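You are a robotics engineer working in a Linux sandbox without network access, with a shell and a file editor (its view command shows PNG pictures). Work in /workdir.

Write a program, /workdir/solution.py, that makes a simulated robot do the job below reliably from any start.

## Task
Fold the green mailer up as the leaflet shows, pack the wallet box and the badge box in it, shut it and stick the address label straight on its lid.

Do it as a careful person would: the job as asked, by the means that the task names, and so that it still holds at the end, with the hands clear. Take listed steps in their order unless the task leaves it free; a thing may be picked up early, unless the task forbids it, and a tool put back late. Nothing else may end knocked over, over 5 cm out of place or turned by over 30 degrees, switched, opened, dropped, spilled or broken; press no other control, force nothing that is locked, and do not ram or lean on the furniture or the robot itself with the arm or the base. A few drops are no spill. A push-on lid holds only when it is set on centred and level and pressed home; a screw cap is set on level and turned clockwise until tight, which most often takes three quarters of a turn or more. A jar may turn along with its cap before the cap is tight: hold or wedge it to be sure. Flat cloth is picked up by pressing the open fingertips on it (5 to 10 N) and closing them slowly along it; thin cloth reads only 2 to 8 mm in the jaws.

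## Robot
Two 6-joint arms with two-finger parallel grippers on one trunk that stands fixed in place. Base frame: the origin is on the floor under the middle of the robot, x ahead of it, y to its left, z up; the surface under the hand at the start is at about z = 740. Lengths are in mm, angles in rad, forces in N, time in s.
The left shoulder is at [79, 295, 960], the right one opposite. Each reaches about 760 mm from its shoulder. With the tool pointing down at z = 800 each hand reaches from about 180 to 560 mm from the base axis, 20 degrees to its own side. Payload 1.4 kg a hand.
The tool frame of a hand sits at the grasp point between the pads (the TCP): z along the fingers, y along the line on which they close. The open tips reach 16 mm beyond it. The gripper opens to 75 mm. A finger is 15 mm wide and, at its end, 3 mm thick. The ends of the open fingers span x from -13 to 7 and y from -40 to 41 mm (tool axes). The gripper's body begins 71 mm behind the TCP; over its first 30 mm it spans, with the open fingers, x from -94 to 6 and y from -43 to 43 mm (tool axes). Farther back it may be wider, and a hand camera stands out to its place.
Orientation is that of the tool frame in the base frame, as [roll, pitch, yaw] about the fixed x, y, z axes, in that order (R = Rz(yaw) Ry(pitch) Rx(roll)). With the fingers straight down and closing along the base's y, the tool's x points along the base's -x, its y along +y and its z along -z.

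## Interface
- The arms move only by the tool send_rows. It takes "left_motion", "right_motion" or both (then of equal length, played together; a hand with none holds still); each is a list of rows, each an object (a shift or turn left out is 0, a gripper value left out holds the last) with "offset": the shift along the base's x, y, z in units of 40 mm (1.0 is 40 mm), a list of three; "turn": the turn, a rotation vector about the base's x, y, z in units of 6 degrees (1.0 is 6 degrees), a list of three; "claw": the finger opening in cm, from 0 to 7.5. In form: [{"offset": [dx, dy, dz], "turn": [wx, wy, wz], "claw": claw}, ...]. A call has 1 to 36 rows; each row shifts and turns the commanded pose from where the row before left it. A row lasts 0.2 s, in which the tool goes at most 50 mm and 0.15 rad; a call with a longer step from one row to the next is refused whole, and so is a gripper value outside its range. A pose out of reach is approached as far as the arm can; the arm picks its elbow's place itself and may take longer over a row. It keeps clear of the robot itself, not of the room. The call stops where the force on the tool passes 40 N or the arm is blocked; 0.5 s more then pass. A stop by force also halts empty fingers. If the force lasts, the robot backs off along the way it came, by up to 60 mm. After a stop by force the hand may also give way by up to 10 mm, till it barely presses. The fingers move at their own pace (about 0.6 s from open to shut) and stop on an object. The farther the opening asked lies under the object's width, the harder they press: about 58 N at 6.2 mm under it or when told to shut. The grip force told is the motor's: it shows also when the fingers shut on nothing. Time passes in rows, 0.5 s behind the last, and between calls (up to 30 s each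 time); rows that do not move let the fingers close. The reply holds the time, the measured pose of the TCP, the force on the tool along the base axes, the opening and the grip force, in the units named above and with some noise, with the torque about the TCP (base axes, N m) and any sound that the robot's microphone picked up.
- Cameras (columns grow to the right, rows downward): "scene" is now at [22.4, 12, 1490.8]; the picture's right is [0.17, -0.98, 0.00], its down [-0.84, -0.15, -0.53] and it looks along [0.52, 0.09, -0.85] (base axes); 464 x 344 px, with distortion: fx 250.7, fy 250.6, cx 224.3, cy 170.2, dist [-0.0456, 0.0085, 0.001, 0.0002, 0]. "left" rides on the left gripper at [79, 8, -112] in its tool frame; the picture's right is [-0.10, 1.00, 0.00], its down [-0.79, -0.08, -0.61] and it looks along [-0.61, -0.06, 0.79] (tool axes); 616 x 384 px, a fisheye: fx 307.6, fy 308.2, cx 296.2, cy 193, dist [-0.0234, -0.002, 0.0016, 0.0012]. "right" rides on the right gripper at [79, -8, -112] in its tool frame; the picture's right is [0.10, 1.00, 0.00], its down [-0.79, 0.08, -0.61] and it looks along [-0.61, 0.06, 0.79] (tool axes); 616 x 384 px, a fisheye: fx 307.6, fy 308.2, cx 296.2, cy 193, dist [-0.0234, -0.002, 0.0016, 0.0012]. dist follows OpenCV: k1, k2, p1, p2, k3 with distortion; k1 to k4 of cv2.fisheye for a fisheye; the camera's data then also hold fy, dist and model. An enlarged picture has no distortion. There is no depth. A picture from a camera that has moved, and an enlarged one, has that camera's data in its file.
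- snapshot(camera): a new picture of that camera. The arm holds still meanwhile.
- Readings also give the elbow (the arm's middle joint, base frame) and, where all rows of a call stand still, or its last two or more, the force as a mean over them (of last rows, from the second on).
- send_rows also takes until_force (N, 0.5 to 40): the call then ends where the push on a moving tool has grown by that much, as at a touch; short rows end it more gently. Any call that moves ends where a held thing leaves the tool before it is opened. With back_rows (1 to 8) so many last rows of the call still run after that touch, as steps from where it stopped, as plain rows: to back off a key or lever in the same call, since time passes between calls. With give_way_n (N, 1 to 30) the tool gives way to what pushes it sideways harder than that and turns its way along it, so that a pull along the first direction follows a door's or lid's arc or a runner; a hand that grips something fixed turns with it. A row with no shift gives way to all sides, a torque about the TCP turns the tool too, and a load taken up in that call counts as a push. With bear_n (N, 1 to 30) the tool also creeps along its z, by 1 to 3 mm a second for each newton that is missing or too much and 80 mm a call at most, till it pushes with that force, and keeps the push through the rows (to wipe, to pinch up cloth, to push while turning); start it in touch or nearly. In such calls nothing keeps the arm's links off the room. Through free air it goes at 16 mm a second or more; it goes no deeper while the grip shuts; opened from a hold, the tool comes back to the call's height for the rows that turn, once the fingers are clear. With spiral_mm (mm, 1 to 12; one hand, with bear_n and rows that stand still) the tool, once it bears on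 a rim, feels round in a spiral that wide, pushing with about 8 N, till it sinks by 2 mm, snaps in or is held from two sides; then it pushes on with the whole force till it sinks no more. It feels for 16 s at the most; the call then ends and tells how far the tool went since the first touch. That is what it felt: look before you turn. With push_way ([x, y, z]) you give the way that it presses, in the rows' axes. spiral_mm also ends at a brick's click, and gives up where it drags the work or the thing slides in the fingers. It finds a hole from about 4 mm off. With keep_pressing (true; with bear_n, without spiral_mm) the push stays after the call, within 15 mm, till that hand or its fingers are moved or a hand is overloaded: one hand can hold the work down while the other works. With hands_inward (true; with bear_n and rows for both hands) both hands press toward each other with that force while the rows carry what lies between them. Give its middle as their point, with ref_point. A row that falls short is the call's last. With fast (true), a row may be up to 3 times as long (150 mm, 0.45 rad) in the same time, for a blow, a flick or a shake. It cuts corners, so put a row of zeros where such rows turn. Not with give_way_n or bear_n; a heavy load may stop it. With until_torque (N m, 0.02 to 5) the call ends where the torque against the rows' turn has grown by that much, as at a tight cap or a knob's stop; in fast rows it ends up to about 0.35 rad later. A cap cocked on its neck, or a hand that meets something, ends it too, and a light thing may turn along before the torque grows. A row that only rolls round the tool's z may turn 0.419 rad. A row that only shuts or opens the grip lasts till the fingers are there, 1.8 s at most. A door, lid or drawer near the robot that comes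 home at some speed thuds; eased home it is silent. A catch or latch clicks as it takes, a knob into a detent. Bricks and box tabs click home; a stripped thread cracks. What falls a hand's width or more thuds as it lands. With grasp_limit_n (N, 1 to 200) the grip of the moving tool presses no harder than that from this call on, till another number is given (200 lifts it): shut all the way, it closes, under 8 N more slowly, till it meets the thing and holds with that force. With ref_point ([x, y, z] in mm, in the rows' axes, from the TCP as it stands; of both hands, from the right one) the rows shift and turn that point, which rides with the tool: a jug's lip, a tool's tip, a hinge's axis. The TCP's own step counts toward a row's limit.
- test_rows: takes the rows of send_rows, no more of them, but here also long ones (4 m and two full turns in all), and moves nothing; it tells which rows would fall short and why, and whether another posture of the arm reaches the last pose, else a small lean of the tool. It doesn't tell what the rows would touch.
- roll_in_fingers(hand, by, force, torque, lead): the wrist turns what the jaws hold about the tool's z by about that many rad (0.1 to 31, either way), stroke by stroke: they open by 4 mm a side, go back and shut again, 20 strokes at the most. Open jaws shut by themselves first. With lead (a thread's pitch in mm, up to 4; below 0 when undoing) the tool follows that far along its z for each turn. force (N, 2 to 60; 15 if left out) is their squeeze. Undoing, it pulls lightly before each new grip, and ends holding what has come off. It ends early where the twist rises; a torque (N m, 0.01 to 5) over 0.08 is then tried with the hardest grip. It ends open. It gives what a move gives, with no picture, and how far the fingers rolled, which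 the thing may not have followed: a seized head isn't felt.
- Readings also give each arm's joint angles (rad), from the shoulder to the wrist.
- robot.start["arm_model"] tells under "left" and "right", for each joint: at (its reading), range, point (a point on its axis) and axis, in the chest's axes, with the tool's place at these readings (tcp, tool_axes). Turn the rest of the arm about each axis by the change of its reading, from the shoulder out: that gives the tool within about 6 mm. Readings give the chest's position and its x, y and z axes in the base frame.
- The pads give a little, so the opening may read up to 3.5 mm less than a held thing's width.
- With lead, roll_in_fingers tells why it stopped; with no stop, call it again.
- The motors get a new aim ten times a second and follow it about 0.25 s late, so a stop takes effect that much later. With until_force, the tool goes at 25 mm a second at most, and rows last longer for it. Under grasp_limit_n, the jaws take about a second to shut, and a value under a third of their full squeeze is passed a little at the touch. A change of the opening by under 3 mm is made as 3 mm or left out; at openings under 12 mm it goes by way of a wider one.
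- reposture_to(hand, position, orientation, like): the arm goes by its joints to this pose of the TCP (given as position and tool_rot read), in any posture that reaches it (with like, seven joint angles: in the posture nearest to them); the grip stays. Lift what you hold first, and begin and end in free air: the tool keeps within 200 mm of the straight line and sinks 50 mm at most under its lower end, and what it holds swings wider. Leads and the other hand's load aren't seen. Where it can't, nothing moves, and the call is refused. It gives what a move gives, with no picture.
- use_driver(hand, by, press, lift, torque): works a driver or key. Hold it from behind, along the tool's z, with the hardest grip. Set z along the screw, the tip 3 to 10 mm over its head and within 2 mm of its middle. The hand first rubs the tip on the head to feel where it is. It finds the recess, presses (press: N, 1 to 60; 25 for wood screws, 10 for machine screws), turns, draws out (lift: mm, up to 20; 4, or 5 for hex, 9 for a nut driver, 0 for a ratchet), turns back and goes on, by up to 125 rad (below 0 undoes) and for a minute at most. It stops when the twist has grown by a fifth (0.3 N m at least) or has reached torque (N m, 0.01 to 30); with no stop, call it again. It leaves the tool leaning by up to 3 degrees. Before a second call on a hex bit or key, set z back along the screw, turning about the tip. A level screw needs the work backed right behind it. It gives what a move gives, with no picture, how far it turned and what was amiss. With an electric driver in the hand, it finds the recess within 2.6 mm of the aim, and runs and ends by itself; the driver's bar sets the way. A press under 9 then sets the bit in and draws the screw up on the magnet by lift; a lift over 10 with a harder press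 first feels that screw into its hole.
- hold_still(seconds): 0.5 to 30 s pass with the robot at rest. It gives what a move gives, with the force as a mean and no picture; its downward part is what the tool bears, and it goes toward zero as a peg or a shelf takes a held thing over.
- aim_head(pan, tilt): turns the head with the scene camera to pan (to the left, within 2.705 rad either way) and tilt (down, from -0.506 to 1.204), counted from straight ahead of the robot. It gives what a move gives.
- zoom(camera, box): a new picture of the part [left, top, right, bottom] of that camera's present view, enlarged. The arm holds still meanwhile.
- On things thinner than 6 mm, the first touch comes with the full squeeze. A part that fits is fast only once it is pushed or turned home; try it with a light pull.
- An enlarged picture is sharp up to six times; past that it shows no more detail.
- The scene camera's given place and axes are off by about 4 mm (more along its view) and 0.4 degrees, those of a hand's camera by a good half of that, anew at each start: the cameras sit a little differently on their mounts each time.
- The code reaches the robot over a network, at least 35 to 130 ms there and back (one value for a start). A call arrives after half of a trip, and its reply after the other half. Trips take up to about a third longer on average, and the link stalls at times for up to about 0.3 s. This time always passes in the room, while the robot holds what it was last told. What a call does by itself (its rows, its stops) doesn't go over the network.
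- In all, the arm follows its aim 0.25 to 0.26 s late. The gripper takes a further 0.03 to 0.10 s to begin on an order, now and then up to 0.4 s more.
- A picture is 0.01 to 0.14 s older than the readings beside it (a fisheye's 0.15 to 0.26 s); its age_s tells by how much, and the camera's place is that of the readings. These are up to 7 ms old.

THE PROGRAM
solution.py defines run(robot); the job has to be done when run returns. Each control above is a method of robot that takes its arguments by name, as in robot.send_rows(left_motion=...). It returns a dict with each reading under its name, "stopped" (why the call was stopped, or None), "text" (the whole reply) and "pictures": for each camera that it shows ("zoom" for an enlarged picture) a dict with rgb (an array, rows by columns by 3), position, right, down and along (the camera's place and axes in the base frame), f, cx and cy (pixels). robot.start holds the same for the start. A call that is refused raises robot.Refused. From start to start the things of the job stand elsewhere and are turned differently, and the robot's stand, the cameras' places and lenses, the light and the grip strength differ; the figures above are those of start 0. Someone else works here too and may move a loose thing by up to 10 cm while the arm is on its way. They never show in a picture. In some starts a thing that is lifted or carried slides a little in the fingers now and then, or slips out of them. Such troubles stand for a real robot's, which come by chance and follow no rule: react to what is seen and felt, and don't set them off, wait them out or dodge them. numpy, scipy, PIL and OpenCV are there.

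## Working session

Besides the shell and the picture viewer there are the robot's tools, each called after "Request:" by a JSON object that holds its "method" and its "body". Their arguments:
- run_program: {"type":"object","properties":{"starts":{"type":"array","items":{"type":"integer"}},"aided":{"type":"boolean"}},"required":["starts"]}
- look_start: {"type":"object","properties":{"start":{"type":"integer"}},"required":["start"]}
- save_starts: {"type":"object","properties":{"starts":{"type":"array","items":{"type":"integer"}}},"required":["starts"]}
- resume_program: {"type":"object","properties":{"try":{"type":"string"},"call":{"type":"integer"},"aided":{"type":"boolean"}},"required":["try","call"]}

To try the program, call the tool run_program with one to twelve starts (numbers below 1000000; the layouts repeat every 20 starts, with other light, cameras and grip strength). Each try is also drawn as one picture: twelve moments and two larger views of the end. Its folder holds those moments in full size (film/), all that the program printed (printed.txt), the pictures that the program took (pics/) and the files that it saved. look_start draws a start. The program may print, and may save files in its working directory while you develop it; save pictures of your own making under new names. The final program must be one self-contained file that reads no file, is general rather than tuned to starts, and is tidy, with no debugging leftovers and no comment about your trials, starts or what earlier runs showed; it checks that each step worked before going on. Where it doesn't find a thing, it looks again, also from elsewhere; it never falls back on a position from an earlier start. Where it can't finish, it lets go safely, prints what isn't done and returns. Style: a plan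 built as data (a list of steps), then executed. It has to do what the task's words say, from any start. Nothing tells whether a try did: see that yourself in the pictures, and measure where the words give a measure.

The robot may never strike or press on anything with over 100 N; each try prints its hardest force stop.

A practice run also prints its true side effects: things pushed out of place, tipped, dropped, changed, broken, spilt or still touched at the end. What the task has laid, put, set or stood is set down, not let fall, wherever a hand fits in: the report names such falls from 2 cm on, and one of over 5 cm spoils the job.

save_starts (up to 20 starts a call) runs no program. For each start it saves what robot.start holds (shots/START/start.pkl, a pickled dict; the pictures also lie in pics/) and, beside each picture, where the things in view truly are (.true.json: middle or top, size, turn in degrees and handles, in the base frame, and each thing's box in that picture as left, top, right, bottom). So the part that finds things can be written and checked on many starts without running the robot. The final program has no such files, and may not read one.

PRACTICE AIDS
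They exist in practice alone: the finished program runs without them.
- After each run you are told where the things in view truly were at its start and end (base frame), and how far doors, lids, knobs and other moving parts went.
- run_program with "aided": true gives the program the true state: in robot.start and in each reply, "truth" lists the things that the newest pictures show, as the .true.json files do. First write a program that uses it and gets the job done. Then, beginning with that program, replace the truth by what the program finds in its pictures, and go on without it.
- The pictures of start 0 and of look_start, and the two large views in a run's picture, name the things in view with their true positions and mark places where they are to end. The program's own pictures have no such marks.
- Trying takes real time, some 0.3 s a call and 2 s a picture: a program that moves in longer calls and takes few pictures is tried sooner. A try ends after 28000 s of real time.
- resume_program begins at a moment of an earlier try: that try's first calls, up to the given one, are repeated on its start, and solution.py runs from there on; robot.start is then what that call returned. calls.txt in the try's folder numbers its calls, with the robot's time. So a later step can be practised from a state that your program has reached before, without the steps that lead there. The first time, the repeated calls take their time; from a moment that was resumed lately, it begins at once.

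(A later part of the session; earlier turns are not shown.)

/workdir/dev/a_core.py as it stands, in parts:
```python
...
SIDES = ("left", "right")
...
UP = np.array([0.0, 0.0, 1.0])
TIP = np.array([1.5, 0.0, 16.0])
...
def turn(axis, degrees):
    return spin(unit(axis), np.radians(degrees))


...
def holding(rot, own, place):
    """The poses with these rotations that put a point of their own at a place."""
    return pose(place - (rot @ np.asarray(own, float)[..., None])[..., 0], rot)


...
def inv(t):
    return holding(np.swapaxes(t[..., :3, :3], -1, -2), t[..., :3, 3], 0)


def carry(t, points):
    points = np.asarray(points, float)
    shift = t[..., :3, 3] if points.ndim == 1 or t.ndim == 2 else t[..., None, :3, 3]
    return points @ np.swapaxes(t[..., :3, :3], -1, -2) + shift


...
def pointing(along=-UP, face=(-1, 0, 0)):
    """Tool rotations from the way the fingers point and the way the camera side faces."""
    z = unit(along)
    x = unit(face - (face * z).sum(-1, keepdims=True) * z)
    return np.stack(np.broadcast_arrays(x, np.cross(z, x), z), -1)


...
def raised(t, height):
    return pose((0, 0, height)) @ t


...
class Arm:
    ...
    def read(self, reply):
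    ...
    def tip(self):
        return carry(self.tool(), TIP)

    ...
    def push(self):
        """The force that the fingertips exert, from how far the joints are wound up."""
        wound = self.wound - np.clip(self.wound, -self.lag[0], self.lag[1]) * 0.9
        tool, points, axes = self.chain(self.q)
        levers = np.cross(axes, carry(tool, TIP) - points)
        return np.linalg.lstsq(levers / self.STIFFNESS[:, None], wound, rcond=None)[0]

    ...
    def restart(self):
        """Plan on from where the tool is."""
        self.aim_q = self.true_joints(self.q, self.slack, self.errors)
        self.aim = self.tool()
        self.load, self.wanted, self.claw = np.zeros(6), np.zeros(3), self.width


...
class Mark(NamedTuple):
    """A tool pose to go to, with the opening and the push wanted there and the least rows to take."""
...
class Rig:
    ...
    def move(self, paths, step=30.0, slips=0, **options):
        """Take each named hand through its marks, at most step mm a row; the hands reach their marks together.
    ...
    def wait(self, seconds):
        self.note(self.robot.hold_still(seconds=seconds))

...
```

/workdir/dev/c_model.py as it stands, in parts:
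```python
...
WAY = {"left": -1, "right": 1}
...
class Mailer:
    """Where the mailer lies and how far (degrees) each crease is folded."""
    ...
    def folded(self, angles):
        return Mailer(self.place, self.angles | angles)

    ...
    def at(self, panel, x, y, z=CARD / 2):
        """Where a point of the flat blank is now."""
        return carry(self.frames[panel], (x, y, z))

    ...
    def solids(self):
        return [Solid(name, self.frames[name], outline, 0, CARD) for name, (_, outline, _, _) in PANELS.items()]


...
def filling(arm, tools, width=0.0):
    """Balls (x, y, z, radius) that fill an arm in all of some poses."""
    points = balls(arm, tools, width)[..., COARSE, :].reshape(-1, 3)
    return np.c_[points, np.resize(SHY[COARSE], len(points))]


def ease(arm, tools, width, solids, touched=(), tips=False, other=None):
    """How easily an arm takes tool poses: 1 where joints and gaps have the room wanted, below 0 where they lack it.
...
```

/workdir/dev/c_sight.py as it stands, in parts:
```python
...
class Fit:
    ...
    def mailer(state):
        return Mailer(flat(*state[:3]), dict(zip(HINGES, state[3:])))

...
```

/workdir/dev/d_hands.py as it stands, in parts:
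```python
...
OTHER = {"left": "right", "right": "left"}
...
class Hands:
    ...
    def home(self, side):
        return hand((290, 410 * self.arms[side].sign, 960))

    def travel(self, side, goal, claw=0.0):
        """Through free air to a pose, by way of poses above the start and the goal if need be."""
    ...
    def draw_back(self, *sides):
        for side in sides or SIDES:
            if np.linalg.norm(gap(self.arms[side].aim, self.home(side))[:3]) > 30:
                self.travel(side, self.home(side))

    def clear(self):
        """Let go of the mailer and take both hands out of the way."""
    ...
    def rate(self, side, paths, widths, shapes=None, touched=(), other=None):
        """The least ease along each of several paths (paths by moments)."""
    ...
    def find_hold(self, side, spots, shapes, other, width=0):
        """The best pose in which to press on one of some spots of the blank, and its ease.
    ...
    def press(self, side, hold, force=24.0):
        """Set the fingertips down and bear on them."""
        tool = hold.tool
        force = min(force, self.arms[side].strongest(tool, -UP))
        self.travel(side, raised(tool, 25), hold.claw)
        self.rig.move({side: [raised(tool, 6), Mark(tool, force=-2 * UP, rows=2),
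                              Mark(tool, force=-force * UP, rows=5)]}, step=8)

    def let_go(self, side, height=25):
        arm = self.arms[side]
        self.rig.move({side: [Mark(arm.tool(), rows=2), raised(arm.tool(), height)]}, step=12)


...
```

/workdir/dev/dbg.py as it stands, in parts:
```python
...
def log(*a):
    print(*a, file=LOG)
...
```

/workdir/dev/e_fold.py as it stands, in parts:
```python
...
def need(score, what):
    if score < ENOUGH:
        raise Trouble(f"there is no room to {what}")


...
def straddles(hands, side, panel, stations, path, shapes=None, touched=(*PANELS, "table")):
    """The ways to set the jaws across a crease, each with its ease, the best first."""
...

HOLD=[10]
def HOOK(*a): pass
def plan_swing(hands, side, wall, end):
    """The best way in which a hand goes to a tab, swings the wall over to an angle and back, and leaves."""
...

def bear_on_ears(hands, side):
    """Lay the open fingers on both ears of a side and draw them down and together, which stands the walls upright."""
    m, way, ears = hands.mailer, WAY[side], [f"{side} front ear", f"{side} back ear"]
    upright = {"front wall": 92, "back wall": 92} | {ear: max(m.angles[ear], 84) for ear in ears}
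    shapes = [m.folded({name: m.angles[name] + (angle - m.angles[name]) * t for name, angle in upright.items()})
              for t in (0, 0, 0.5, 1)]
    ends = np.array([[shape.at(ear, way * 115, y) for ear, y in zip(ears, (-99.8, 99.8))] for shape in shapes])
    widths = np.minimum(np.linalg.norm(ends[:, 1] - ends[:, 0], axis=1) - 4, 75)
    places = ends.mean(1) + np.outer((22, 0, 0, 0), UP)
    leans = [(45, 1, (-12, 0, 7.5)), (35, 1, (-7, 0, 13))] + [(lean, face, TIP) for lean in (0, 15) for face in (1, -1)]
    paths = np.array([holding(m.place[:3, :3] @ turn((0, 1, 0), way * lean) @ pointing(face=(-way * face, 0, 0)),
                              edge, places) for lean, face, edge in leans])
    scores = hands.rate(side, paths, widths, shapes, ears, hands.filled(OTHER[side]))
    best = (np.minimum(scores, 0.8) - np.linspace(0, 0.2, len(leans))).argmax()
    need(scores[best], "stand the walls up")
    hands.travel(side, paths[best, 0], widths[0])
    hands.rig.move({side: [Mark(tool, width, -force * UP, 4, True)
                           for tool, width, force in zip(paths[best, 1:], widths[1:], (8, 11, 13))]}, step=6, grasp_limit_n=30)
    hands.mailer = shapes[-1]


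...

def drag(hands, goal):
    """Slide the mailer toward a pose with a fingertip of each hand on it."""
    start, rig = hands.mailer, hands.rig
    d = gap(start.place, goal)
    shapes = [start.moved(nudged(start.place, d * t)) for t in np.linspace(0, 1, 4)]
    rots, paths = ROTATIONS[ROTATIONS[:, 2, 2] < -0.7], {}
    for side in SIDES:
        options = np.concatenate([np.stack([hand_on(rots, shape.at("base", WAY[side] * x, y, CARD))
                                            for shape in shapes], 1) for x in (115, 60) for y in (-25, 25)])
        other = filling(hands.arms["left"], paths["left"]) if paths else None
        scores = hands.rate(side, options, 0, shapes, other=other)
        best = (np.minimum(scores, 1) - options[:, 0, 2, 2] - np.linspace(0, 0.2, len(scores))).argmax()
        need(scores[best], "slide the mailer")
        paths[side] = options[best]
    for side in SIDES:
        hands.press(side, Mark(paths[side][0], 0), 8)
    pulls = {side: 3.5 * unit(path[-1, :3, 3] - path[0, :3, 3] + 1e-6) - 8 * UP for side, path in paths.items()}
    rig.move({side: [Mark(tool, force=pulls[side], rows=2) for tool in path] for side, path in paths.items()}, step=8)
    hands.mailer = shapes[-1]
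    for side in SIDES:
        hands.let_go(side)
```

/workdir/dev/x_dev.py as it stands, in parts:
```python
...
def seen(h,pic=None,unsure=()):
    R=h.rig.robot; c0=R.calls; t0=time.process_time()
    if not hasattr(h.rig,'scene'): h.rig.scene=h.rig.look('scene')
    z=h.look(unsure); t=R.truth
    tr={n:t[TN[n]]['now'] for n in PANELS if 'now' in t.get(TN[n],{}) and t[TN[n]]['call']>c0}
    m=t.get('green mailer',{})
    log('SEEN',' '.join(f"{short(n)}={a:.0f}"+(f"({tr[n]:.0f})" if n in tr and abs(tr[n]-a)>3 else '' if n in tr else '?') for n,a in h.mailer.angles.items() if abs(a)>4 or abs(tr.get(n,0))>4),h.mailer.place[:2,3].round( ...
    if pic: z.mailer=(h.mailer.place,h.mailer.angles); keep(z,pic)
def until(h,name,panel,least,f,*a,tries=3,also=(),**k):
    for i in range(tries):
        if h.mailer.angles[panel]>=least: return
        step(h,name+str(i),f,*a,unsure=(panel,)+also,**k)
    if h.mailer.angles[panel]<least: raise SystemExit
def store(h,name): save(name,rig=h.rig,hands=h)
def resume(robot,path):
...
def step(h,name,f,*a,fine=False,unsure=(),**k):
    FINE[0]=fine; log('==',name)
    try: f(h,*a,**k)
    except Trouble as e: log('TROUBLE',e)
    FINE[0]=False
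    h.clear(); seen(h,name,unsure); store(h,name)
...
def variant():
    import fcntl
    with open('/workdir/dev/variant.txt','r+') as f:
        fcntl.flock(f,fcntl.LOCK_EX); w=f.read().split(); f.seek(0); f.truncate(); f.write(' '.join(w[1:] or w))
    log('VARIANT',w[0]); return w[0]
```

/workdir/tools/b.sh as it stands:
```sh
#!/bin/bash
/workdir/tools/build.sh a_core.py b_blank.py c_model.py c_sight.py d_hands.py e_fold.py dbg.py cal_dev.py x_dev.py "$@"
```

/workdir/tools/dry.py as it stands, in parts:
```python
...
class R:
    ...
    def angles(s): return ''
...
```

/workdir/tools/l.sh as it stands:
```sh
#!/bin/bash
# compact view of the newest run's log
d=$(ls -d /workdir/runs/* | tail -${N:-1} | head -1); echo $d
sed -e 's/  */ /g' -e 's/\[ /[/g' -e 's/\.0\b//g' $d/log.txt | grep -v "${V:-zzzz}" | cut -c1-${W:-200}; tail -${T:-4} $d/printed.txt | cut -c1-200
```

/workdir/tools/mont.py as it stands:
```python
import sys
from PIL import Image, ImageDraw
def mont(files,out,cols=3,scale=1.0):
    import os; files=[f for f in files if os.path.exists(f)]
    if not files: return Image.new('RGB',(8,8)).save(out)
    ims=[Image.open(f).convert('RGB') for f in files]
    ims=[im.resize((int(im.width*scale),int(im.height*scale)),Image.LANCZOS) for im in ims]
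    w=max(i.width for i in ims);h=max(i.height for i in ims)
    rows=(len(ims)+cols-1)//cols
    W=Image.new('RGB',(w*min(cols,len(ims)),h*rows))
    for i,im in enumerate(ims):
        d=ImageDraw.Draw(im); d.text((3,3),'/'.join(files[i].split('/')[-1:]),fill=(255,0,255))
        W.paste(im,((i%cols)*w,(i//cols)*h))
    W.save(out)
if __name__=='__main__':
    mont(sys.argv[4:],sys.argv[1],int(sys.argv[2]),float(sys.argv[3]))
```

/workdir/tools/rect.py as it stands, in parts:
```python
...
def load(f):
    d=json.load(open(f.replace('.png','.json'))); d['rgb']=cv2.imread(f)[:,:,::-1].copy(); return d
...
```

```bash
cd /workdir && tail -3 runs/063_start14/calls.txt | cut -c1-150 && cat > dev/e28.py <<'E'
exec_=None
def tab(h,tag=''):
    t=h.rig.robot.truth; o,p,i=[t['left '+n]['now'] for n in ('outer wall','wall top','inner wall')]
    m=Mailer(np.eye(4),{'left outer wall':o,'left wall top':p,'left inner wall':i}); e=m.at('left inner wall',-208.8,0)
    a=h.arms['left']; F=inv(h.mailer.place); r=h.rig.robot.last; M=t['green mailer']
    log(h.rig.robot.calls,tag,f"o{o:.1f} t{p:.1f} i{i:.1f} tab {e[0]:.1f} {e[2]:.1f} w{a.width:.1f} g{r['left_finger_force']:.0f} tip",carry(F,a.tip()).round(),'f',(F[:3,:3]@a.push()).round(),M['centre'][2],'FW',t.get('front wall',{}).get('now'))
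def run(robot):
    h=resume(robot,'059_start14/pause'); rig=h.rig; rig.robot.calls=259
    for a in h.arms.values(): a.command=None; a.read(robot.start); a.restart(); a.adrift=True
    L=h.arms['left']
    rig.move({'left':[Mark(L.tool(),35,rows=3),raised(L.tool(),45),raised(L.tool(),90)]},step=12,slips=3); tab(h,'up')
    h.let_go('right'); h.mailer=h.mailer.folded({'left outer wall':90,'left wall top':80,'left inner wall':100}); h.clear(); seen(h,'shut'); store(h,'shut')
    m=h.mailer
    tool=holding(m.place[:3,:3]@turn((0,1,0),-45)@pointing(face=(1,0,0)),(-12,0,7.5),m.at('base',-78,0,62))
    h.travel('left',raised(tool,25))
    for f in (0,3,6,10,15,20,25):
        rig.move({'left':[Mark(tool,0,-f*UP,4)]},step=6); tab(h,f)
    log(rig.robot.last['text'])
    h.let_go('left'); tab(h,'off'); h.clear(); seen(h,'home'); store(h,'home')
E
tools/b.sh e28.py
```

```text
257 774.7 s send_rows
258 775.9 s send_rows
259 777.0 s send_rows
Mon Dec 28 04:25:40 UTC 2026
```

Request:
{"method": "resume_program", "body": {"try": "063_start14", "call": 259, "aided": true}}

```text
start 14: the program crashed; ended at 823 s after 18 calls; force stops 0; side effects: order box left roll is still touched; picture: runs/064_start14/film.png
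truly, at the start (base frame, mm): green mailer middle [406.0, 57.0, 741.0], turned -88.0 degrees; wallet box middle [450.0, 349.0, 749.0], turned -94.0 degrees; green mailer inside top [410.0, 58.0, 743.0], turned -88.0 degrees; badge box middle [563.0, 351.0, 748.0], turned -160.0 degrees; address label middle [511.0, -311.0, 815.0], turned -75.0 degrees; green mailer right front ear middle [331.0, -48.0, 741.0], turned to -0.0 degrees (shut 90.0, open 0.0); green mailer front wall middle [326.0, 54.0, 741.0], turned to 0.0 degrees (shut 90.0, open 0.0); green mailer right outer wall middle [410.0, -56.0, 741.0], turned to -0.0 degrees (shut 90.0, open 0.0); green mailer right wall top middle [412.0, -88.0, 741.0], turned to -0.0 degrees (shut 90.0, open 0.0); green mailer right inner wall middle [413.0, -120.0, 741.0], turned to -0.0 degrees (shut 90.0, open 0.0); green mailer right back ear middle [490.0, -42.0, 741.0], turned to 0.0 degrees (shut 90.0, open 0.0); green mailer left front ear middle [323.0, 157.0, 741.0], turned to -0.0 degrees (shut 90.0, open 0.0); green mailer back wall middle [487.0, 60.0, 741.0], turned to -0.0 degrees (shut 90.0, open 0.0); green mailer left outer wall middle [402.0, 170.0, 741.0], turned to -0.0 degrees (shut 90.0, open 0.0); green mailer left wall top middle [401.0, 203.0, 741.0], turned to -0.0 degrees (shut 90.0, open 0.0); green mailer right lid wing middle [570.0, -30.0, 741.0], turned to 0.0 degrees (shut 90.0, open 0.0)
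truly, at the end (base frame, mm): green mailer middle [402.0, -101.0, 741.0], turned -98.0 degrees; wallet box middle [450.0, 349.0, 749.0], turned -94.0 degrees; green mailer inside top [406.0, -102.0, 743.0], turned -98.0 degrees; badge box middle [563.0, 351.0, 748.0], turned -160.0 degrees; address label middle [511.0, -311.0, 815.0], turned -75.0 degrees; green mailer left wall top middle [413.0, -22.0, 800.0], turned to 93.0 degrees (shut 90.0, open 0.0); green mailer left inner wall middle [412.0, -25.0, 771.0], turned to 86.3 degrees (shut 90.0, open 0.0); green mailer left outer wall middle [413.0, -18.0, 771.0], turned to 89.5 degrees (shut 90.0, open 0.0); green mailer left front ear middle [383.0, -18.0, 770.0], turned to 89.4 degrees (shut 90.0, open 0.0); green mailer left back ear middle [442.0, -26.0, 770.0], turned to 89.4 degrees (shut 90.0, open 0.0); green mailer left lid wing middle [469.0, -16.0, 851.0], turned to 0.6 degrees (shut 90.0, open 0.0); green mailer lid middle [456.0, -108.0, 850.0], turned to 0.0 degrees (shut 90.0, open 0.0); green mailer front wall middle [350.0, -94.0, 771.0], turned to 88.4 degrees (shut 90.0, open 0.0); green mailer back wall middle [454.0, -108.0, 771.0], turned to 88.4 degrees (shut 90.0, open 0.0); green mailer tuck flap middle [458.0, -109.0, 926.0], turned to 0.1 degrees (shut 90.0, open 0.0); green mailer right back ear middle [422.0, -194.0, 770.0], turned to 63.8 degrees (shut 90.0, open 0.0)
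truly, parts that move: green mailer right front ear turns from 90 (shut) to 0 (open) degrees: -0 at the start, -0 to 79.5 on the way, 61 at the end; green mailer front wall turns from 90 (shut) to 0 (open) degrees: 0 at the start, 0 to 88.4 on the way, 88.4 at the end; green mailer right outer wall turns from 90 (shut) to 0 (open) degrees: -0 at the start, -0 to 11.3 on the way, 0.5 at the end; green mailer right wall top turns from 90 (shut) to 0 (open) degrees: -0 at the start, -0.5 to 0.2 on the way, 0.2 at the end; green mailer right inner wall turns from 90 (shut) to 0 (open) degrees: -0 at the start, -0 to 0.5 on the way, 0.5 at the end; green mailer right back ear turns from 90 (shut) to 0 (open) degrees: 0 at the start, 0 to 92.6 on the way, 63.8 at the end; green mailer left front ear turns from 90 (shut) to 0 (open) degrees: -0 at the start, -0 to 90.6 on the way, 89.4 at the end; green mailer back wall turns from 90 (shut) to 0 (open) degrees: -0 at the start, -0 to 91.3 on the way, 88.4 at the end
Traceback (most recent call last):
  File "solution.py", line 1518, in run
    rig.move({'left':[Mark(tool,0,-f*UP,4)]},step=6); tab(h,f)
    ~~~~~~~~^^^^^^^^^^^^^^^^^^^^^^^^^^^^^^^^^^^^^^^^
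  File "solution.py", line 1443, in _logged
    try: _move(rig,g,step,**o)
         ~~~~~^^^^^^^^^^^^^^^^
  File "solution.py", line 393, in move
    raise Trouble("a move was cut short: " + why)
sol.Trouble: a move was cut short: stopped in row 4 (left hand): the arm was blocked (hand on something outside); the commanded pose is now the measured one
```

```bash
cd /workdir && tools/l.sh
```

```text
/workdir/runs/064_start14
260 run l -89,-19,86 m-1,-1,8 f-1,-2,5 w35 LBE=89 LFE=89 LIW=104 LLW=0 LOW=90 LWT=74 M=[415,12,742]-92 RBE=80 RFE=69 ROW=0 RWT=-0 t0
260 up o90 t74.5 i104.6 tab -75.6 2.8 w35 g0 tip [-89. -19. 86.] f [-1. -2. 5.] 742 FW 84.8
261 let_g r 80,-8,45 m-8,3,27 f3,-3,8 w26 LOW=89 M=[415,12,746]-92 RBE=71 RFE=63 ROW=3 t3
262 clear l -83,-36,105 m-5,3,8 f-1,-1,4 w50 LWT=75 RIW=0
263 trave l -395,-147,214 m-6,3,6 f0,1,7 w0 BW=91 FW=85 L=-0 LIW=103
264 clear r 103,-14,43 m-5,7,26 f8,-4,11 w41 BW=87 FW=82 M=[420,3,758]-98 RBE=61 RFE=49 ROW=11 t11
265 trave r 446,-132,162 m-28,27,58 f-11,-20,60 w0 M=[402,-101,741]-98 RBE=63 RFE=61 ROW=0 t0
SEEN FW=83 BW=86 F=4(0) LFE=81? LBE=78? LOW=89? LWT=79? LIW=100? RFE=83(61) RBE=73(64) [402. -106.] -98 [402, -101, 741] -98 10s
saved shut at call 269
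271 run l -61,-1,66 m-1,1,-1 f0,0,0 w0 LBE=89 LFE=89 LIW=101 LLW=0 LOW=89 LWT=78
271 0 o89.6 t78.1 i101 tab -75.5 2.5 w0 g31 tip [-61. -1. 66.] f [0. 0. -0.] 741 FW 82.8
 ! 272 ['heard: click']
272 run l -62,1,66 m-1,-1,0 f1,0,-3 w0 BW=88 FW=88 LIW=98 LWT=80
272 3 o89.6 t80.6 i98.6 tab -75.6 2.2 w0 g31 tip [-62. 1. 66.] f [1. 0. -3.] 741 FW 88.3
273 run l -62,1,65 m-1,-1,1 f1,0,-6 w0 LIW=96 LWT=83
273 6 o89.9 t83.1 i96.2 tab -75.6 1.8 w0 g31 tip [-62. 1. 65.] f [1. 0. -6.] 741 FW 88.4
274 run l -62,1,63 m0,-1,3 f0,0,-10 w0 LIW=86 LWT=92
274 10 o89.9 t92.7 i86.6 tab -75.6 0.7 w0 g31 tip [-62. 1. 63.] f [0. 0. -10.] 741 FW 88.4
275 run l -63,0,62 m0,0,4 f1,0,-15 w0 LOW=90
275 15 o90.1 t92.8 i86.5 tab -75.6 0.7 w0 g31 tip [-63. 0. 62.] f [1. 0. -15.] 741 FW 88.4
276 run l -63,-1,60 m1,1,6 f1,0,-19 w0 
276 20 o90.3 t92.8 i86.5 tab -75.6 0.6 w0 g32 tip [-63. -1. 60.] f [1. 0. -19.] 741 FW 88.4
 ! 277 ['stopped in row 4 (left hand): the arm was blocked (hand on something outside); the commanded pose is now the measured one']
277 run l -59,-3,67 m0,0,0 f0,0,0 w0 LOW=89 LWT=93
         ~~~~~^^^^^^^^^^^^^^^^
  File "solution.py", line 393, in move
    raise Trouble("a move was cut short: " + why)
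sol.Trouble: a move was cut short: stopped in row 4 (left hand): the arm was blocked (hand on something outside); the commanded pose is now the measured one
```

```bash
cd /workdir
python3 - <<'E'
s=open('/workdir/dev/e_fold.py').read()
a=s.index('def bear_on_ears'); b=s.index('def drag(')
open('/workdir/dev/old_bear.py','w').write(s[a:b])
new='''# The way of the jaws that close a side. Each mark holds the inner fingertip's place (outward from the outer wall's
# crease and above the table), the hand's tilt, the opening, and the push downward and inward.
WALL_UNDER = [(140, 16, 50, 0, 0, 0), (127, 7, 50, 0, 0, 0), (108, 7, 50, 0, 0, 0), (104, 20, 50, 0, 0, 0),
              (97, 39, 50, 0, 0, 0), (77, 66, 48, 20, 0, 0), (43, 87, 46, 52, 0, 0)]
WALL_BEHIND = [(35, 125, 44, 75, 0, 0), (25, 102, 44, 75, 0, 0)]
WALL_OVER = [(0, 93, 44, 72, 0, 0), (-35, 82, 37, 64, 1, 0), (-42, 70, 29, 58, 3, 0),
             (-14, 70, 38, 20, 3, 2), (-12.5, 64, 35, 17, 8, 3), (-12.5, 59, 32, 16.5, 10, 4)]
# The tab has to ride up over the floor before it drops into its slot.
WALL_DOWN = [(-22, 52, 22, 25, 3, 2), (-33, 38, 10, 35, 2, 1), (-33, 22, 0, 35, 4, 0), (-31, 13, 0, 33, 3, 0),
             (-22, 15, 0, 24, 0, 0), (-14, 19, 0, 16, -1, 0), (-8.5, 22, 0, 0, -1, 0)]
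WALL_HOME = [(-8.5, 16, 0, 0, 4, 0), (-8.5, 13, 0, 0, 7, 0), (-18, 13, 0, 28, 2, 0), (-18, 13, 0, 28, 0, 0),
             (-18, 90, 0, 28, 0, 0)]


def wall_marks(way, path):
    return [Mark(way.tool(x, z, -tilt, width or 10), width, -down * UP - inward * way.out, 1 + 2 * bool(down), bool(width))
            for x, z, tilt, width, down, inward in path]


def side_walls(side):
    return [f"{side} {name}" for name in ("outer wall", "wall top", "inner wall")]


def close_side(hands, side):
    """Raise a side wall, roll it over the ears and squeeze it till its tab catches in the floor."""
    m, rig, holder, walls = hands.mailer, hands.rig, OTHER[side], side_walls(side)
    start = WALL_UNDER if m.angles[walls[0]] < 15 else WALL_BEHIND
    shut, whole = m.folded(dict.fromkeys(walls, 90)), start + WALL_OVER + WALL_DOWN + WALL_HOME
    touched = (*walls, f"{side} front ear", f"{side} back ear", "table", "base")
    spots = [(-WAY[side] * x, y) for x in (25, 10, 40, 55) for y in (0, -20, 20)]
    shapes, options = [m] * len(start) + [shut] * (len(whole) - len(start)), []
    ways = straddles(hands, side, walls[0], (0, -10, 10), lambda way: wall_marks(way, whole), shapes, touched)
    for _, score, _, way in ways[:6]:
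        marks = wall_marks(way, whole[len(start) - 1:])
        hold, room = hands.find_hold(holder, spots, [m], np.vstack([filling(hands.arms[side], *mark[:2]) for mark in marks]))
        options.append((min(score, room, 0.9), -len(options), way, hold))
        if options[-1][0] >= 0.9:
            break
    score, _, way, hold = max(options, key=lambda option: option[:2])
    need(score, f"close the {side} side")
    first, *rest = wall_marks(way, start + WALL_OVER)
    hands.draw_back(side)
    hands.press(holder, hold)
    hands.travel(side, first.tool, first.claw)
    rig.move({side: rest}, step=8, slips=3, grasp_limit_n=25)
    hands.mailer = shut
    rig.wait(4)
    rig.move({side: wall_marks(way, WALL_DOWN)}, step=5, slips=3, grasp_limit_n=45)
    rig.wait(5)
    rig.move({side: wall_marks(way, WALL_HOME)}, step=10, slips=3)


def press_side(hands, side):
    """Bear on the top of a side wall, which clicks its tab home."""
    m, way = hands.mailer, WAY[side]
    leans = [(45, 1, (-12, 0, 7.5)), (35, 1, (-7, 0, 13))] + [(lean, face, TIP) for lean in (0, 15) for face in (1, -1)]
    tools = np.array([holding(m.place[:3, :3] @ turn(UP, yaw) @ turn((0, 1, 0), way * lean)
                              @ pointing(face=(-way * face, 0, 0)), edge, m.at("base", way * 78, 0, 62))
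                      for lean, face, edge in leans for yaw in (0, -25, 25)])
    scores = hands.rate(side, np.stack([raised(tools, 25), tools], 1), 0, touched=side_walls(side))
    best = (np.minimum(scores, 0.8) - np.linspace(0, 0.2, len(scores))).argmax()
    need(scores[best], f"press the {side} side home")
    hands.draw_back(OTHER[side])
    hands.press(side, Mark(tools[best], 0), 13)
    hands.mailer = m.folded(dict.fromkeys(side_walls(side) + ["front wall", "back wall", f"{side} front ear", f"{side} back ear"], 89))


'''
s=s[:a]+new+s[b:]
s=s.replace("HOLD=[10]\ndef HOOK(*a): pass\n","").replace("HOLD[0]","10")
open('/workdir/dev/e_fold.py','w').write(s)
E
cat > dev/e29.py <<'E'
def run(robot):
  try:
    h=resume(robot,'050_start14/li0')
    for s in SIDES:
        until(h,s[0]+'i',s+' inner wall',13,lift_edge,s+' inner wall',(25,-25),32,tries=2)
        for k in range(2):
            step(h,f'{s[0]}s{k}',close_side,s,fine=True,unsure=(*side_walls(s),'front wall','back wall'))
            if h.mailer.angles[s+' outer wall']>80: break
        else: raise SystemExit
        step(h,s[0]+'p',press_side,s,unsure=('right front ear','right back ear'))
  except SystemExit: log('gave up')
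E
tools/b.sh e29.py
```

```text
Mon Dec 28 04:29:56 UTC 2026
```

Request:
{"method": "resume_program", "body": {"try": "050_start14", "call": 230, "aided": true}}

```text
start 14: the program ran to its end; ended at 866 s after 66 calls; force stops 0; side effects: none; picture: runs/065_start14/film.png
truly, at the start (base frame, mm): green mailer middle [406.0, 57.0, 741.0], turned -88.0 degrees; wallet box middle [450.0, 349.0, 749.0], turned -94.0 degrees; green mailer inside top [410.0, 58.0, 743.0], turned -88.0 degrees; badge box middle [563.0, 351.0, 748.0], turned -160.0 degrees; address label middle [511.0, -311.0, 815.0], turned -75.0 degrees; green mailer right front ear middle [331.0, -48.0, 741.0], turned to -0.0 degrees (shut 90.0, open 0.0); green mailer front wall middle [326.0, 54.0, 741.0], turned to 0.0 degrees (shut 90.0, open 0.0); green mailer right outer wall middle [410.0, -56.0, 741.0], turned to -0.0 degrees (shut 90.0, open 0.0); green mailer right wall top middle [412.0, -88.0, 741.0], turned to -0.0 degrees (shut 90.0, open 0.0); green mailer right inner wall middle [413.0, -120.0, 741.0], turned to -0.0 degrees (shut 90.0, open 0.0); green mailer right back ear middle [490.0, -42.0, 741.0], turned to 0.0 degrees (shut 90.0, open 0.0); green mailer left front ear middle [323.0, 157.0, 741.0], turned to -0.0 degrees (shut 90.0, open 0.0); green mailer back wall middle [487.0, 60.0, 741.0], turned to -0.0 degrees (shut 90.0, open 0.0); green mailer left outer wall middle [402.0, 170.0, 741.0], turned to -0.0 degrees (shut 90.0, open 0.0); green mailer left wall top middle [401.0, 203.0, 741.0], turned to -0.0 degrees (shut 90.0, open 0.0); green mailer right lid wing middle [570.0, -30.0, 741.0], turned to 0.0 degrees (shut 90.0,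 open 0.0)
truly, at the end (base frame, mm): green mailer middle [409.0, 69.0, 741.0], turned -87.0 degrees; wallet box middle [450.0, 349.0, 749.0], turned -94.0 degrees; green mailer inside top [413.0, 70.0, 743.0], turned -87.0 degrees; badge box middle [563.0, 351.0, 748.0], turned -160.0 degrees; address label middle [511.0, -311.0, 815.0], turned -75.0 degrees; green mailer left wall top middle [403.0, 185.0, 795.0], turned to 17.9 degrees (shut 90.0, open 0.0); green mailer left inner wall middle [404.0, 162.0, 814.0], turned to 71.3 degrees (shut 90.0, open 0.0); green mailer left front ear middle [362.0, 152.0, 776.0], turned to 77.9 degrees (shut 90.0, open 0.0); label feeder middle [550.0, -301.0, 777.0], turned -75.0 degrees; green mailer left outer wall middle [404.0, 168.0, 767.0], turned to 57.8 degrees (shut 90.0, open 0.0); green mailer left lid wing middle [503.0, 168.0, 840.0], turned to 2.9 degrees (shut 90.0, open 0.0); green mailer left back ear middle [449.0, 157.0, 776.0], turned to 75.1 degrees (shut 90.0, open 0.0); green mailer right inner wall middle [418.0, -108.0, 742.0], turned to 0.5 degrees (shut 90.0, open 0.0); green mailer front wall middle [346.0, 66.0, 768.0], turned to 66.7 degrees (shut 90.0, open 0.0); green mailer right wall top middle [416.0, -76.0, 742.0], turned to -0.5 degrees (shut 90.0, open 0.0); green mailer lid middle [509.0, 75.0, 839.0], turned to -1.1 degrees (shut 90.0, open 0.0)
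truly, parts that move: green mailer right front ear turns from 90 (shut) to 0 (open) degrees: -0 at the start, -0 to 102.6 on the way, 76.3 at the end; green mailer front wall turns from 90 (shut) to 0 (open) degrees: 0 at the start, 0 to 78.3 on the way, 66.7 at the end; green mailer right outer wall turns from 90 (shut) to 0 (open) degrees: -0 at the start, -0 to 0.1 on the way, 0.1 at the end; green mailer right wall top turns from 90 (shut) to 0 (open) degrees: -0 at the start, -0.5 to -0 on the way, -0.5 at the end; green mailer right inner wall turns from 90 (shut) to 0 (open) degrees: -0 at the start, -0 to 0.5 on the way, 0.5 at the end; green mailer right back ear turns from 90 (shut) to 0 (open) degrees: 0 at the start, 0 to 107.8 on the way, 79.2 at the end; green mailer left front ear turns from 90 (shut) to 0 (open) degrees: -0 at the start, -0 to 130.7 on the way, 77.9 at the end; green mailer back wall turns from 90 (shut) to 0 (open) degrees: -0 at the start, -0 to 79.5 on the way, 64.1 at the end
```

```bash
cd /workdir && W=150 tools/l.sh
```

```text
/workdir/runs/065_start14
== ls0
 need close the left side 0.84 cpu 15.4
232 press r 11,-4,20 m14,4,-14 f-4,3,-28 w0 BW=78 FW=76 L=-1 LBE=75 LFE=77 M=[413,70,741]-85 RBE=94 RFE=89 RIW=0 RLW=-1 RWT=-0 t0
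234 close l -210,-3,5 m-4,3,0 f0,0,0 w0 LIW=15 M=[413,70,742]-85 RBE=95 RFE=91
235 close l -192,-3,5 m-3,3,0 f0,0,0 w0 M=[413,70,741]-85
236 close l -186,1,21 m-4,-1,-2 f0,-1,0 w0 
237 close l -180,1,40 m-3,-1,-2 f0,-1,0 w0 FW=77 LLW=2
238 close l -163,-1,64 m-3,1,-3 f0,0,0 w20 
239 close l -142,0,71 m-2,0,0 f-1,-1,0 w52 BW=78 RBE=96
240 close l -108,-2,69 m-1,2,1 f0,0,0 w72 L=-1 LBE=103 RFE=92
241 close l -73,-6,59 m0,6,6 f0,0,0 w64 LBE=75 RIW=0 RLW=-1
242 close l -72,-16,44 m6,16,15 f0,0,0 w58 M=[413,70,742]-85
243 close l -74,-16,52 m-3,16,15 f0,-1,1 w38 M=[413,70,741]-85 RBE=97
244 close l -77,-37,27 m-1,37,35 f-1,-1,0 w18 FW=76 RFE=93
245 close l -78,-37,24 m0,37,34 f-1,-2,0 w18 LFE=76
247 close l -69,-20,29 m-3,20,21 f0,0,0 w25 LFE=75 RBE=98 RFE=94
248 close l -64,-11,29 m-3,11,9 f0,0,0 w35 L=-1 RBE=99
249 close l -75,-21,7 m8,21,18 f0,0,0 w35 
250 close l -73,-17,6 m4,17,11 f0,2,-3 w32 RFE=95
251 close l -74,-3,15 m1,3,4 f0,0,1 w25 L=-1 RBE=100
252 close l -75,3,25 m-2,-3,-2 f0,-1,1 w15 FW=77 RBE=102 RFE=98
253 close l -76,5,28 m-4,-5,-2 f0,-1,2 w0 RBE=103
255 close l -86,-13,6 m6,13,14 f0,0,-1 w0 BW=79 RBE=104 RFE=99 RIW=0
256 close l -86,-14,5 m6,14,12 f0,1,-5 w0 RFE=100
257 close l -88,-14,5 m9,14,11 f0,0,-1 w28 RBE=105
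258 close l -84,-8,8 m5,8,8 f0,0,0 w28 
259 close l -78,-1,91 m-1,1,2 f0,-1,1 w28 FW=78 L=-1 LLW=2 RBE=106 RFE=101
261 clear r 17,-7,42 m-2,-3,1 f1,0,1 w0 BW=77 FW=76 M=[409,70,741]-87 RBE=79 RFE=76 RIW=0
SEEN FW=76 BW=75? LFE=79(76) LBE=76 LIW=14 LW=5 RFE=78? RBE=79? [410. 66.] -87 [409, 70, 741] -87 4s
saved ls0 at call 263
== ls1
 need close the left side 0.69 cpu 32.8
265 press r 31,16,2 m-6,4,5 f-2,1,-18 w0 
267 close l -208,-11,4 m-5,1,1 f0,-1,0 w0 LIW=15
268 close l -196,-8,4 m2,-2,1 f0,0,0 w0 LIW=18 LOW=0 LWT=2
269 close l -192,-10,16 m2,0,2 f-1,-1,0 w0 LFE=75 LIW=21 LOW=4 LWT=3
270 close l -183,-10,32 m0,0,5 f-2,-2,2 w0 LIW=25 LOW=9 LWT=6
271 close l -169,-9,56 m2,-1,4 f-1,-2,1 w20 LBE=75 LIW=29 LOW=27 LWT=9
272 close l -145,-6,71 m1,-4,0 f0,0,0 w52 BW=76 LBE=76 LFE=76 LIW=28 LLW=2 LOW=52
273 close l -109,-8,72 m0,-2,-2 f0,0,0 w72 BW=74 FW=75 LBE=86 LFE=86 LIW=26 LOW=80 LWT=7
274 close l -80,-10,62 m6,0,3 f0,0,0 w66 BW=73 LBE=105 LFE=107 LIW=35 LOW=94 LWT=20
275 close l -73,-9,56 m7,-1,2 f-1,-1,0 w57 LBE=103 LFE=105 LIW=38 LOW=93 LWT=42
276 close l -73,-11,66 m-4,1,0 f0,-1,-1 w32 LBE=91 LFE=90 LIW=32 LOW=90 LWT=35
277 close l -75,-11,62 m-3,1,0 f1,0,-7 w18 LBE=107 LFE=110 LIW=33 LOW=94 LWT=42
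278 close l -71,-11,60 m-7,1,-3 f2,0,-10 w18 BW=71 FW=73 LBE=125 LFE=130 LOW=98 LWT=44
280 close l -65,-12,53 m-8,2,-3 f1,0,-4 w25 BW=65 FW=67 LBE=123 LFE=129 LIW=31 LOW=100 LWT=66 RWT=-0
281 close l -59,-8,50 m-8,-2,-12 f2,3,-10 w36 BW=66 LBE=119 LFE=122 LIW=34
282 close l -56,-8,50 m-11,-2,-26 f1,7,-21 w36 LBE=120 LIW=41 LWT=62
283 close l -58,-8,47 m-10,-2,-31 f2,11,-27 w35 LBE=118 LFE=121 LIW=53 LWT=52
284 close l -61,-6,51 m-12,-4,-33 f2,9,-20 w28 BW=64 FW=64 LBE=112 LFE=113 LIW=104 LOW=99 LWT=9
285 close l -63,-6,51 m-14,-4,-30 f1,7,-14 w26 BW=63 LBE=108 LFE=108 LIW=117 LOW=98 LWT=-1
286 close l -65,-6,52 m-14,-4,-27 f1,6,-12 w25 LBE=105 LFE=106 LIW=120 LOW=97 LWT=-2
288 close l -78,-6,45 m-2,-4,-26 f2,9,-25 w11 FW=65 LBE=89 LFE=89 LIW=123 LOW=90 LWT=40
289 close l -79,-7,42 m0,-3,-26 f2,10,-29 w11 BW=64 LWT=41
290 close l -71,-6,20 m-8,-4,-4 f0,1,-4 w28 LIW=120 LWT=36
291 close l -71,-5,20 m-8,-5,-4 f0,1,-2 w28 
292 close l -75,-12,92 m-5,2,1 f0,0,1 w28 FW=66 LBE=75 LFE=77 LIW=71 LOW=57 LWT=17
294 clear r 49,18,23 m-1,-5,2 f1,-1,2 w0 L=-1 M=[409,69,741]-87 RIW=0 RLW=-1
SEEN FW=66 BW=62? LFE=78 LBE=77 LOW=56 LWT=47(18) LIW=43(71) LW=5 RFE=75? RBE=79? [410. 66.] -88 [409, 69, 741] -87 4s
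saved ls1 at call 296
gave up
```

```bash
cd /workdir && ls runs/065_start14/film; grep -n "SEEN\|saved" runs/050_start14/log.txt | tail -3 | cut -c1-200; sed -n 228,236p runs/065_start14/calls.txt; python3 tools/mont.py /tmp/m.png 3 0.9 $(ls runs/065_start14/film/* | head -3)
```

```text
00_702s.png
01_702s.png
02_739s.png
03_739s.png
04_739s.png
05_781s.png
06_781s.png
07_823s.png
08_823s.png
09_823s.png
10_866s.png
11_866s.png
51:saved li0 at call 230
70:SEEN FW=76? BW=65? LFE=78 LBE=77? LOW=52 LWT=42(30) LIW=54(64) LW=6(3) RFE=77 RBE=79? [415.   2.] -93 [415.0, 6.0, 741.0] -92.0 4s
71:saved ls at call 254
228 697.7 s send_rows
229 701.7 s send_rows
230 701.7 s zoom
231 720.4 s send_rows
232 723.0 s send_rows
233 728.9 s send_rows
234 729.9 s send_rows
235 731.1 s send_rows
236 732.1 s send_rows
```

View /tmp/m.png

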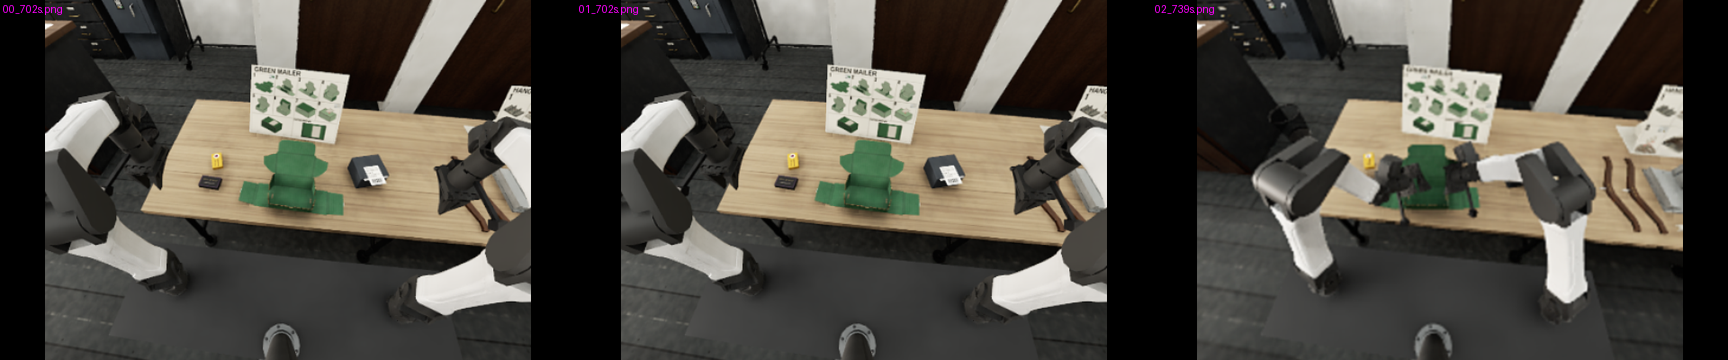

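```bash
cd /workdir && cat tools/env.py; cat > /tmp/t1.py <<'E'
exec(open('/workdir/tools/env.py').read())
st=pickle.load(open(f'/workdir/shots/14/start.pkl','rb'))
class R:
    start=st; calls=0
h=resume(R(),'050_start14/li0'); rig=h.rig
class Stop(Exception): pass
def fake(paths,step=30,**o):
    for s,p in paths.items():
        a=rig.arms[s]; T=np.array([a.aim]+[(m if isinstance(m,Mark) else Mark(m)).tool for m in p])
        e=ease(a,T,0,h.solids())
        for t,v in zip(T,e): print(s,carry(inv(h.mailer.place)@t,TIP).round(),round(v,2),t[:3,2].round(2))
    raise Stop
rig.move=fake
print(h.mailer.place[:3,3],{k:round(v) for k,v in h.mailer.angles.items()})
try: close_side(h,'left')
except Stop: pass
E
python3 /tmp/t1.py; head -c 600 runs/065_start14/printed.txt
```

```text
import os,sys,pickle,json,time
_cwd=os.getcwd(); os.chdir('/tmp')
exec(open('/workdir/solution.py').read())
os.chdir(_cwd)
def loadview(f):
    v=View.__new__(View); v.__dict__.update(pickle.load(open(f,'rb'))); return v
def picview(f):
    d=json.load(open(f.replace('.png','.json'))); d['rgb']=cv2.imread(f)[:,:,::-1].copy(); return View(d)Traceback (most recent call last):
  File "/tmp/t1.py", line 5, in <module>
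    h=resume(R(),'050_start14/li0'); rig=h.rig
  File "<string>", line 1474, in resume
  File "<string>", line 1386, in restore
  File "<string>", line 1350, in __init__
AttributeError: 'R' object has no attribute 'Refused'
```

```bash
cd /workdir && sed -i 's/start=st; calls=0/start=st; calls=0; Refused=KeyError/' /tmp/t1.py && python3 /tmp/t1.py
```

```text
[414.9   2.2 740. ] {'base': 0, 'front wall': 77, 'back wall': 67, 'lid': 0, 'flap': 4, 'left front ear': 81, 'left back ear': 77, 'left outer wall': -2, 'left wall top': 2, 'left inner wall': 16, 'left wing': 5, 'right front ear': 77, 'right back ear': 79, 'right outer wall': -3, 'right wall top': 1, 'right inner wall': 4, 'right wing': 2}
right [ 418. -105.  220.] 1.15 [ 0. -0. -1.]
right [402. -81. 205.] 1.5 [ 0.  0. -1.]
right [383. -58. 191.] 1.5 [ 0.1  0.  -1. ]
right [361. -38. 177.] 1.5 [ 0.1  0.  -1. ]
right [337. -19. 162.] 1.5 [ 0.1  0.1 -1. ]
right [311.  -3. 148.] 1.5 [ 0.2  0.1 -1. ]
right [283.  10. 134.] 1.5 [ 0.2  0.1 -1. ]
right [253.  21. 120.] 1.5 [ 0.2  0.1 -1. ]
right [221.  28. 106.] 1.5 [ 0.2  0.2 -1. ]
right [189.  32.  93.] 1.5 [ 0.2  0.2 -0.9]
right [156.  32.  80.] 1.5 [ 0.3  0.3 -0.9]
right [123.  29.  67.] 1.5 [ 0.3  0.3 -0.9]
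right [90. 23. 55.] -0.17 [ 0.3  0.3 -0.9]
right [57. 13. 43.] 1.28 [ 0.3  0.4 -0.9]
right [25.  0. 31.] 1.5 [ 0.2  0.4 -0.9]
right [25.  0. 31.] 1.5 [ 0.2  0.4 -0.9]
```

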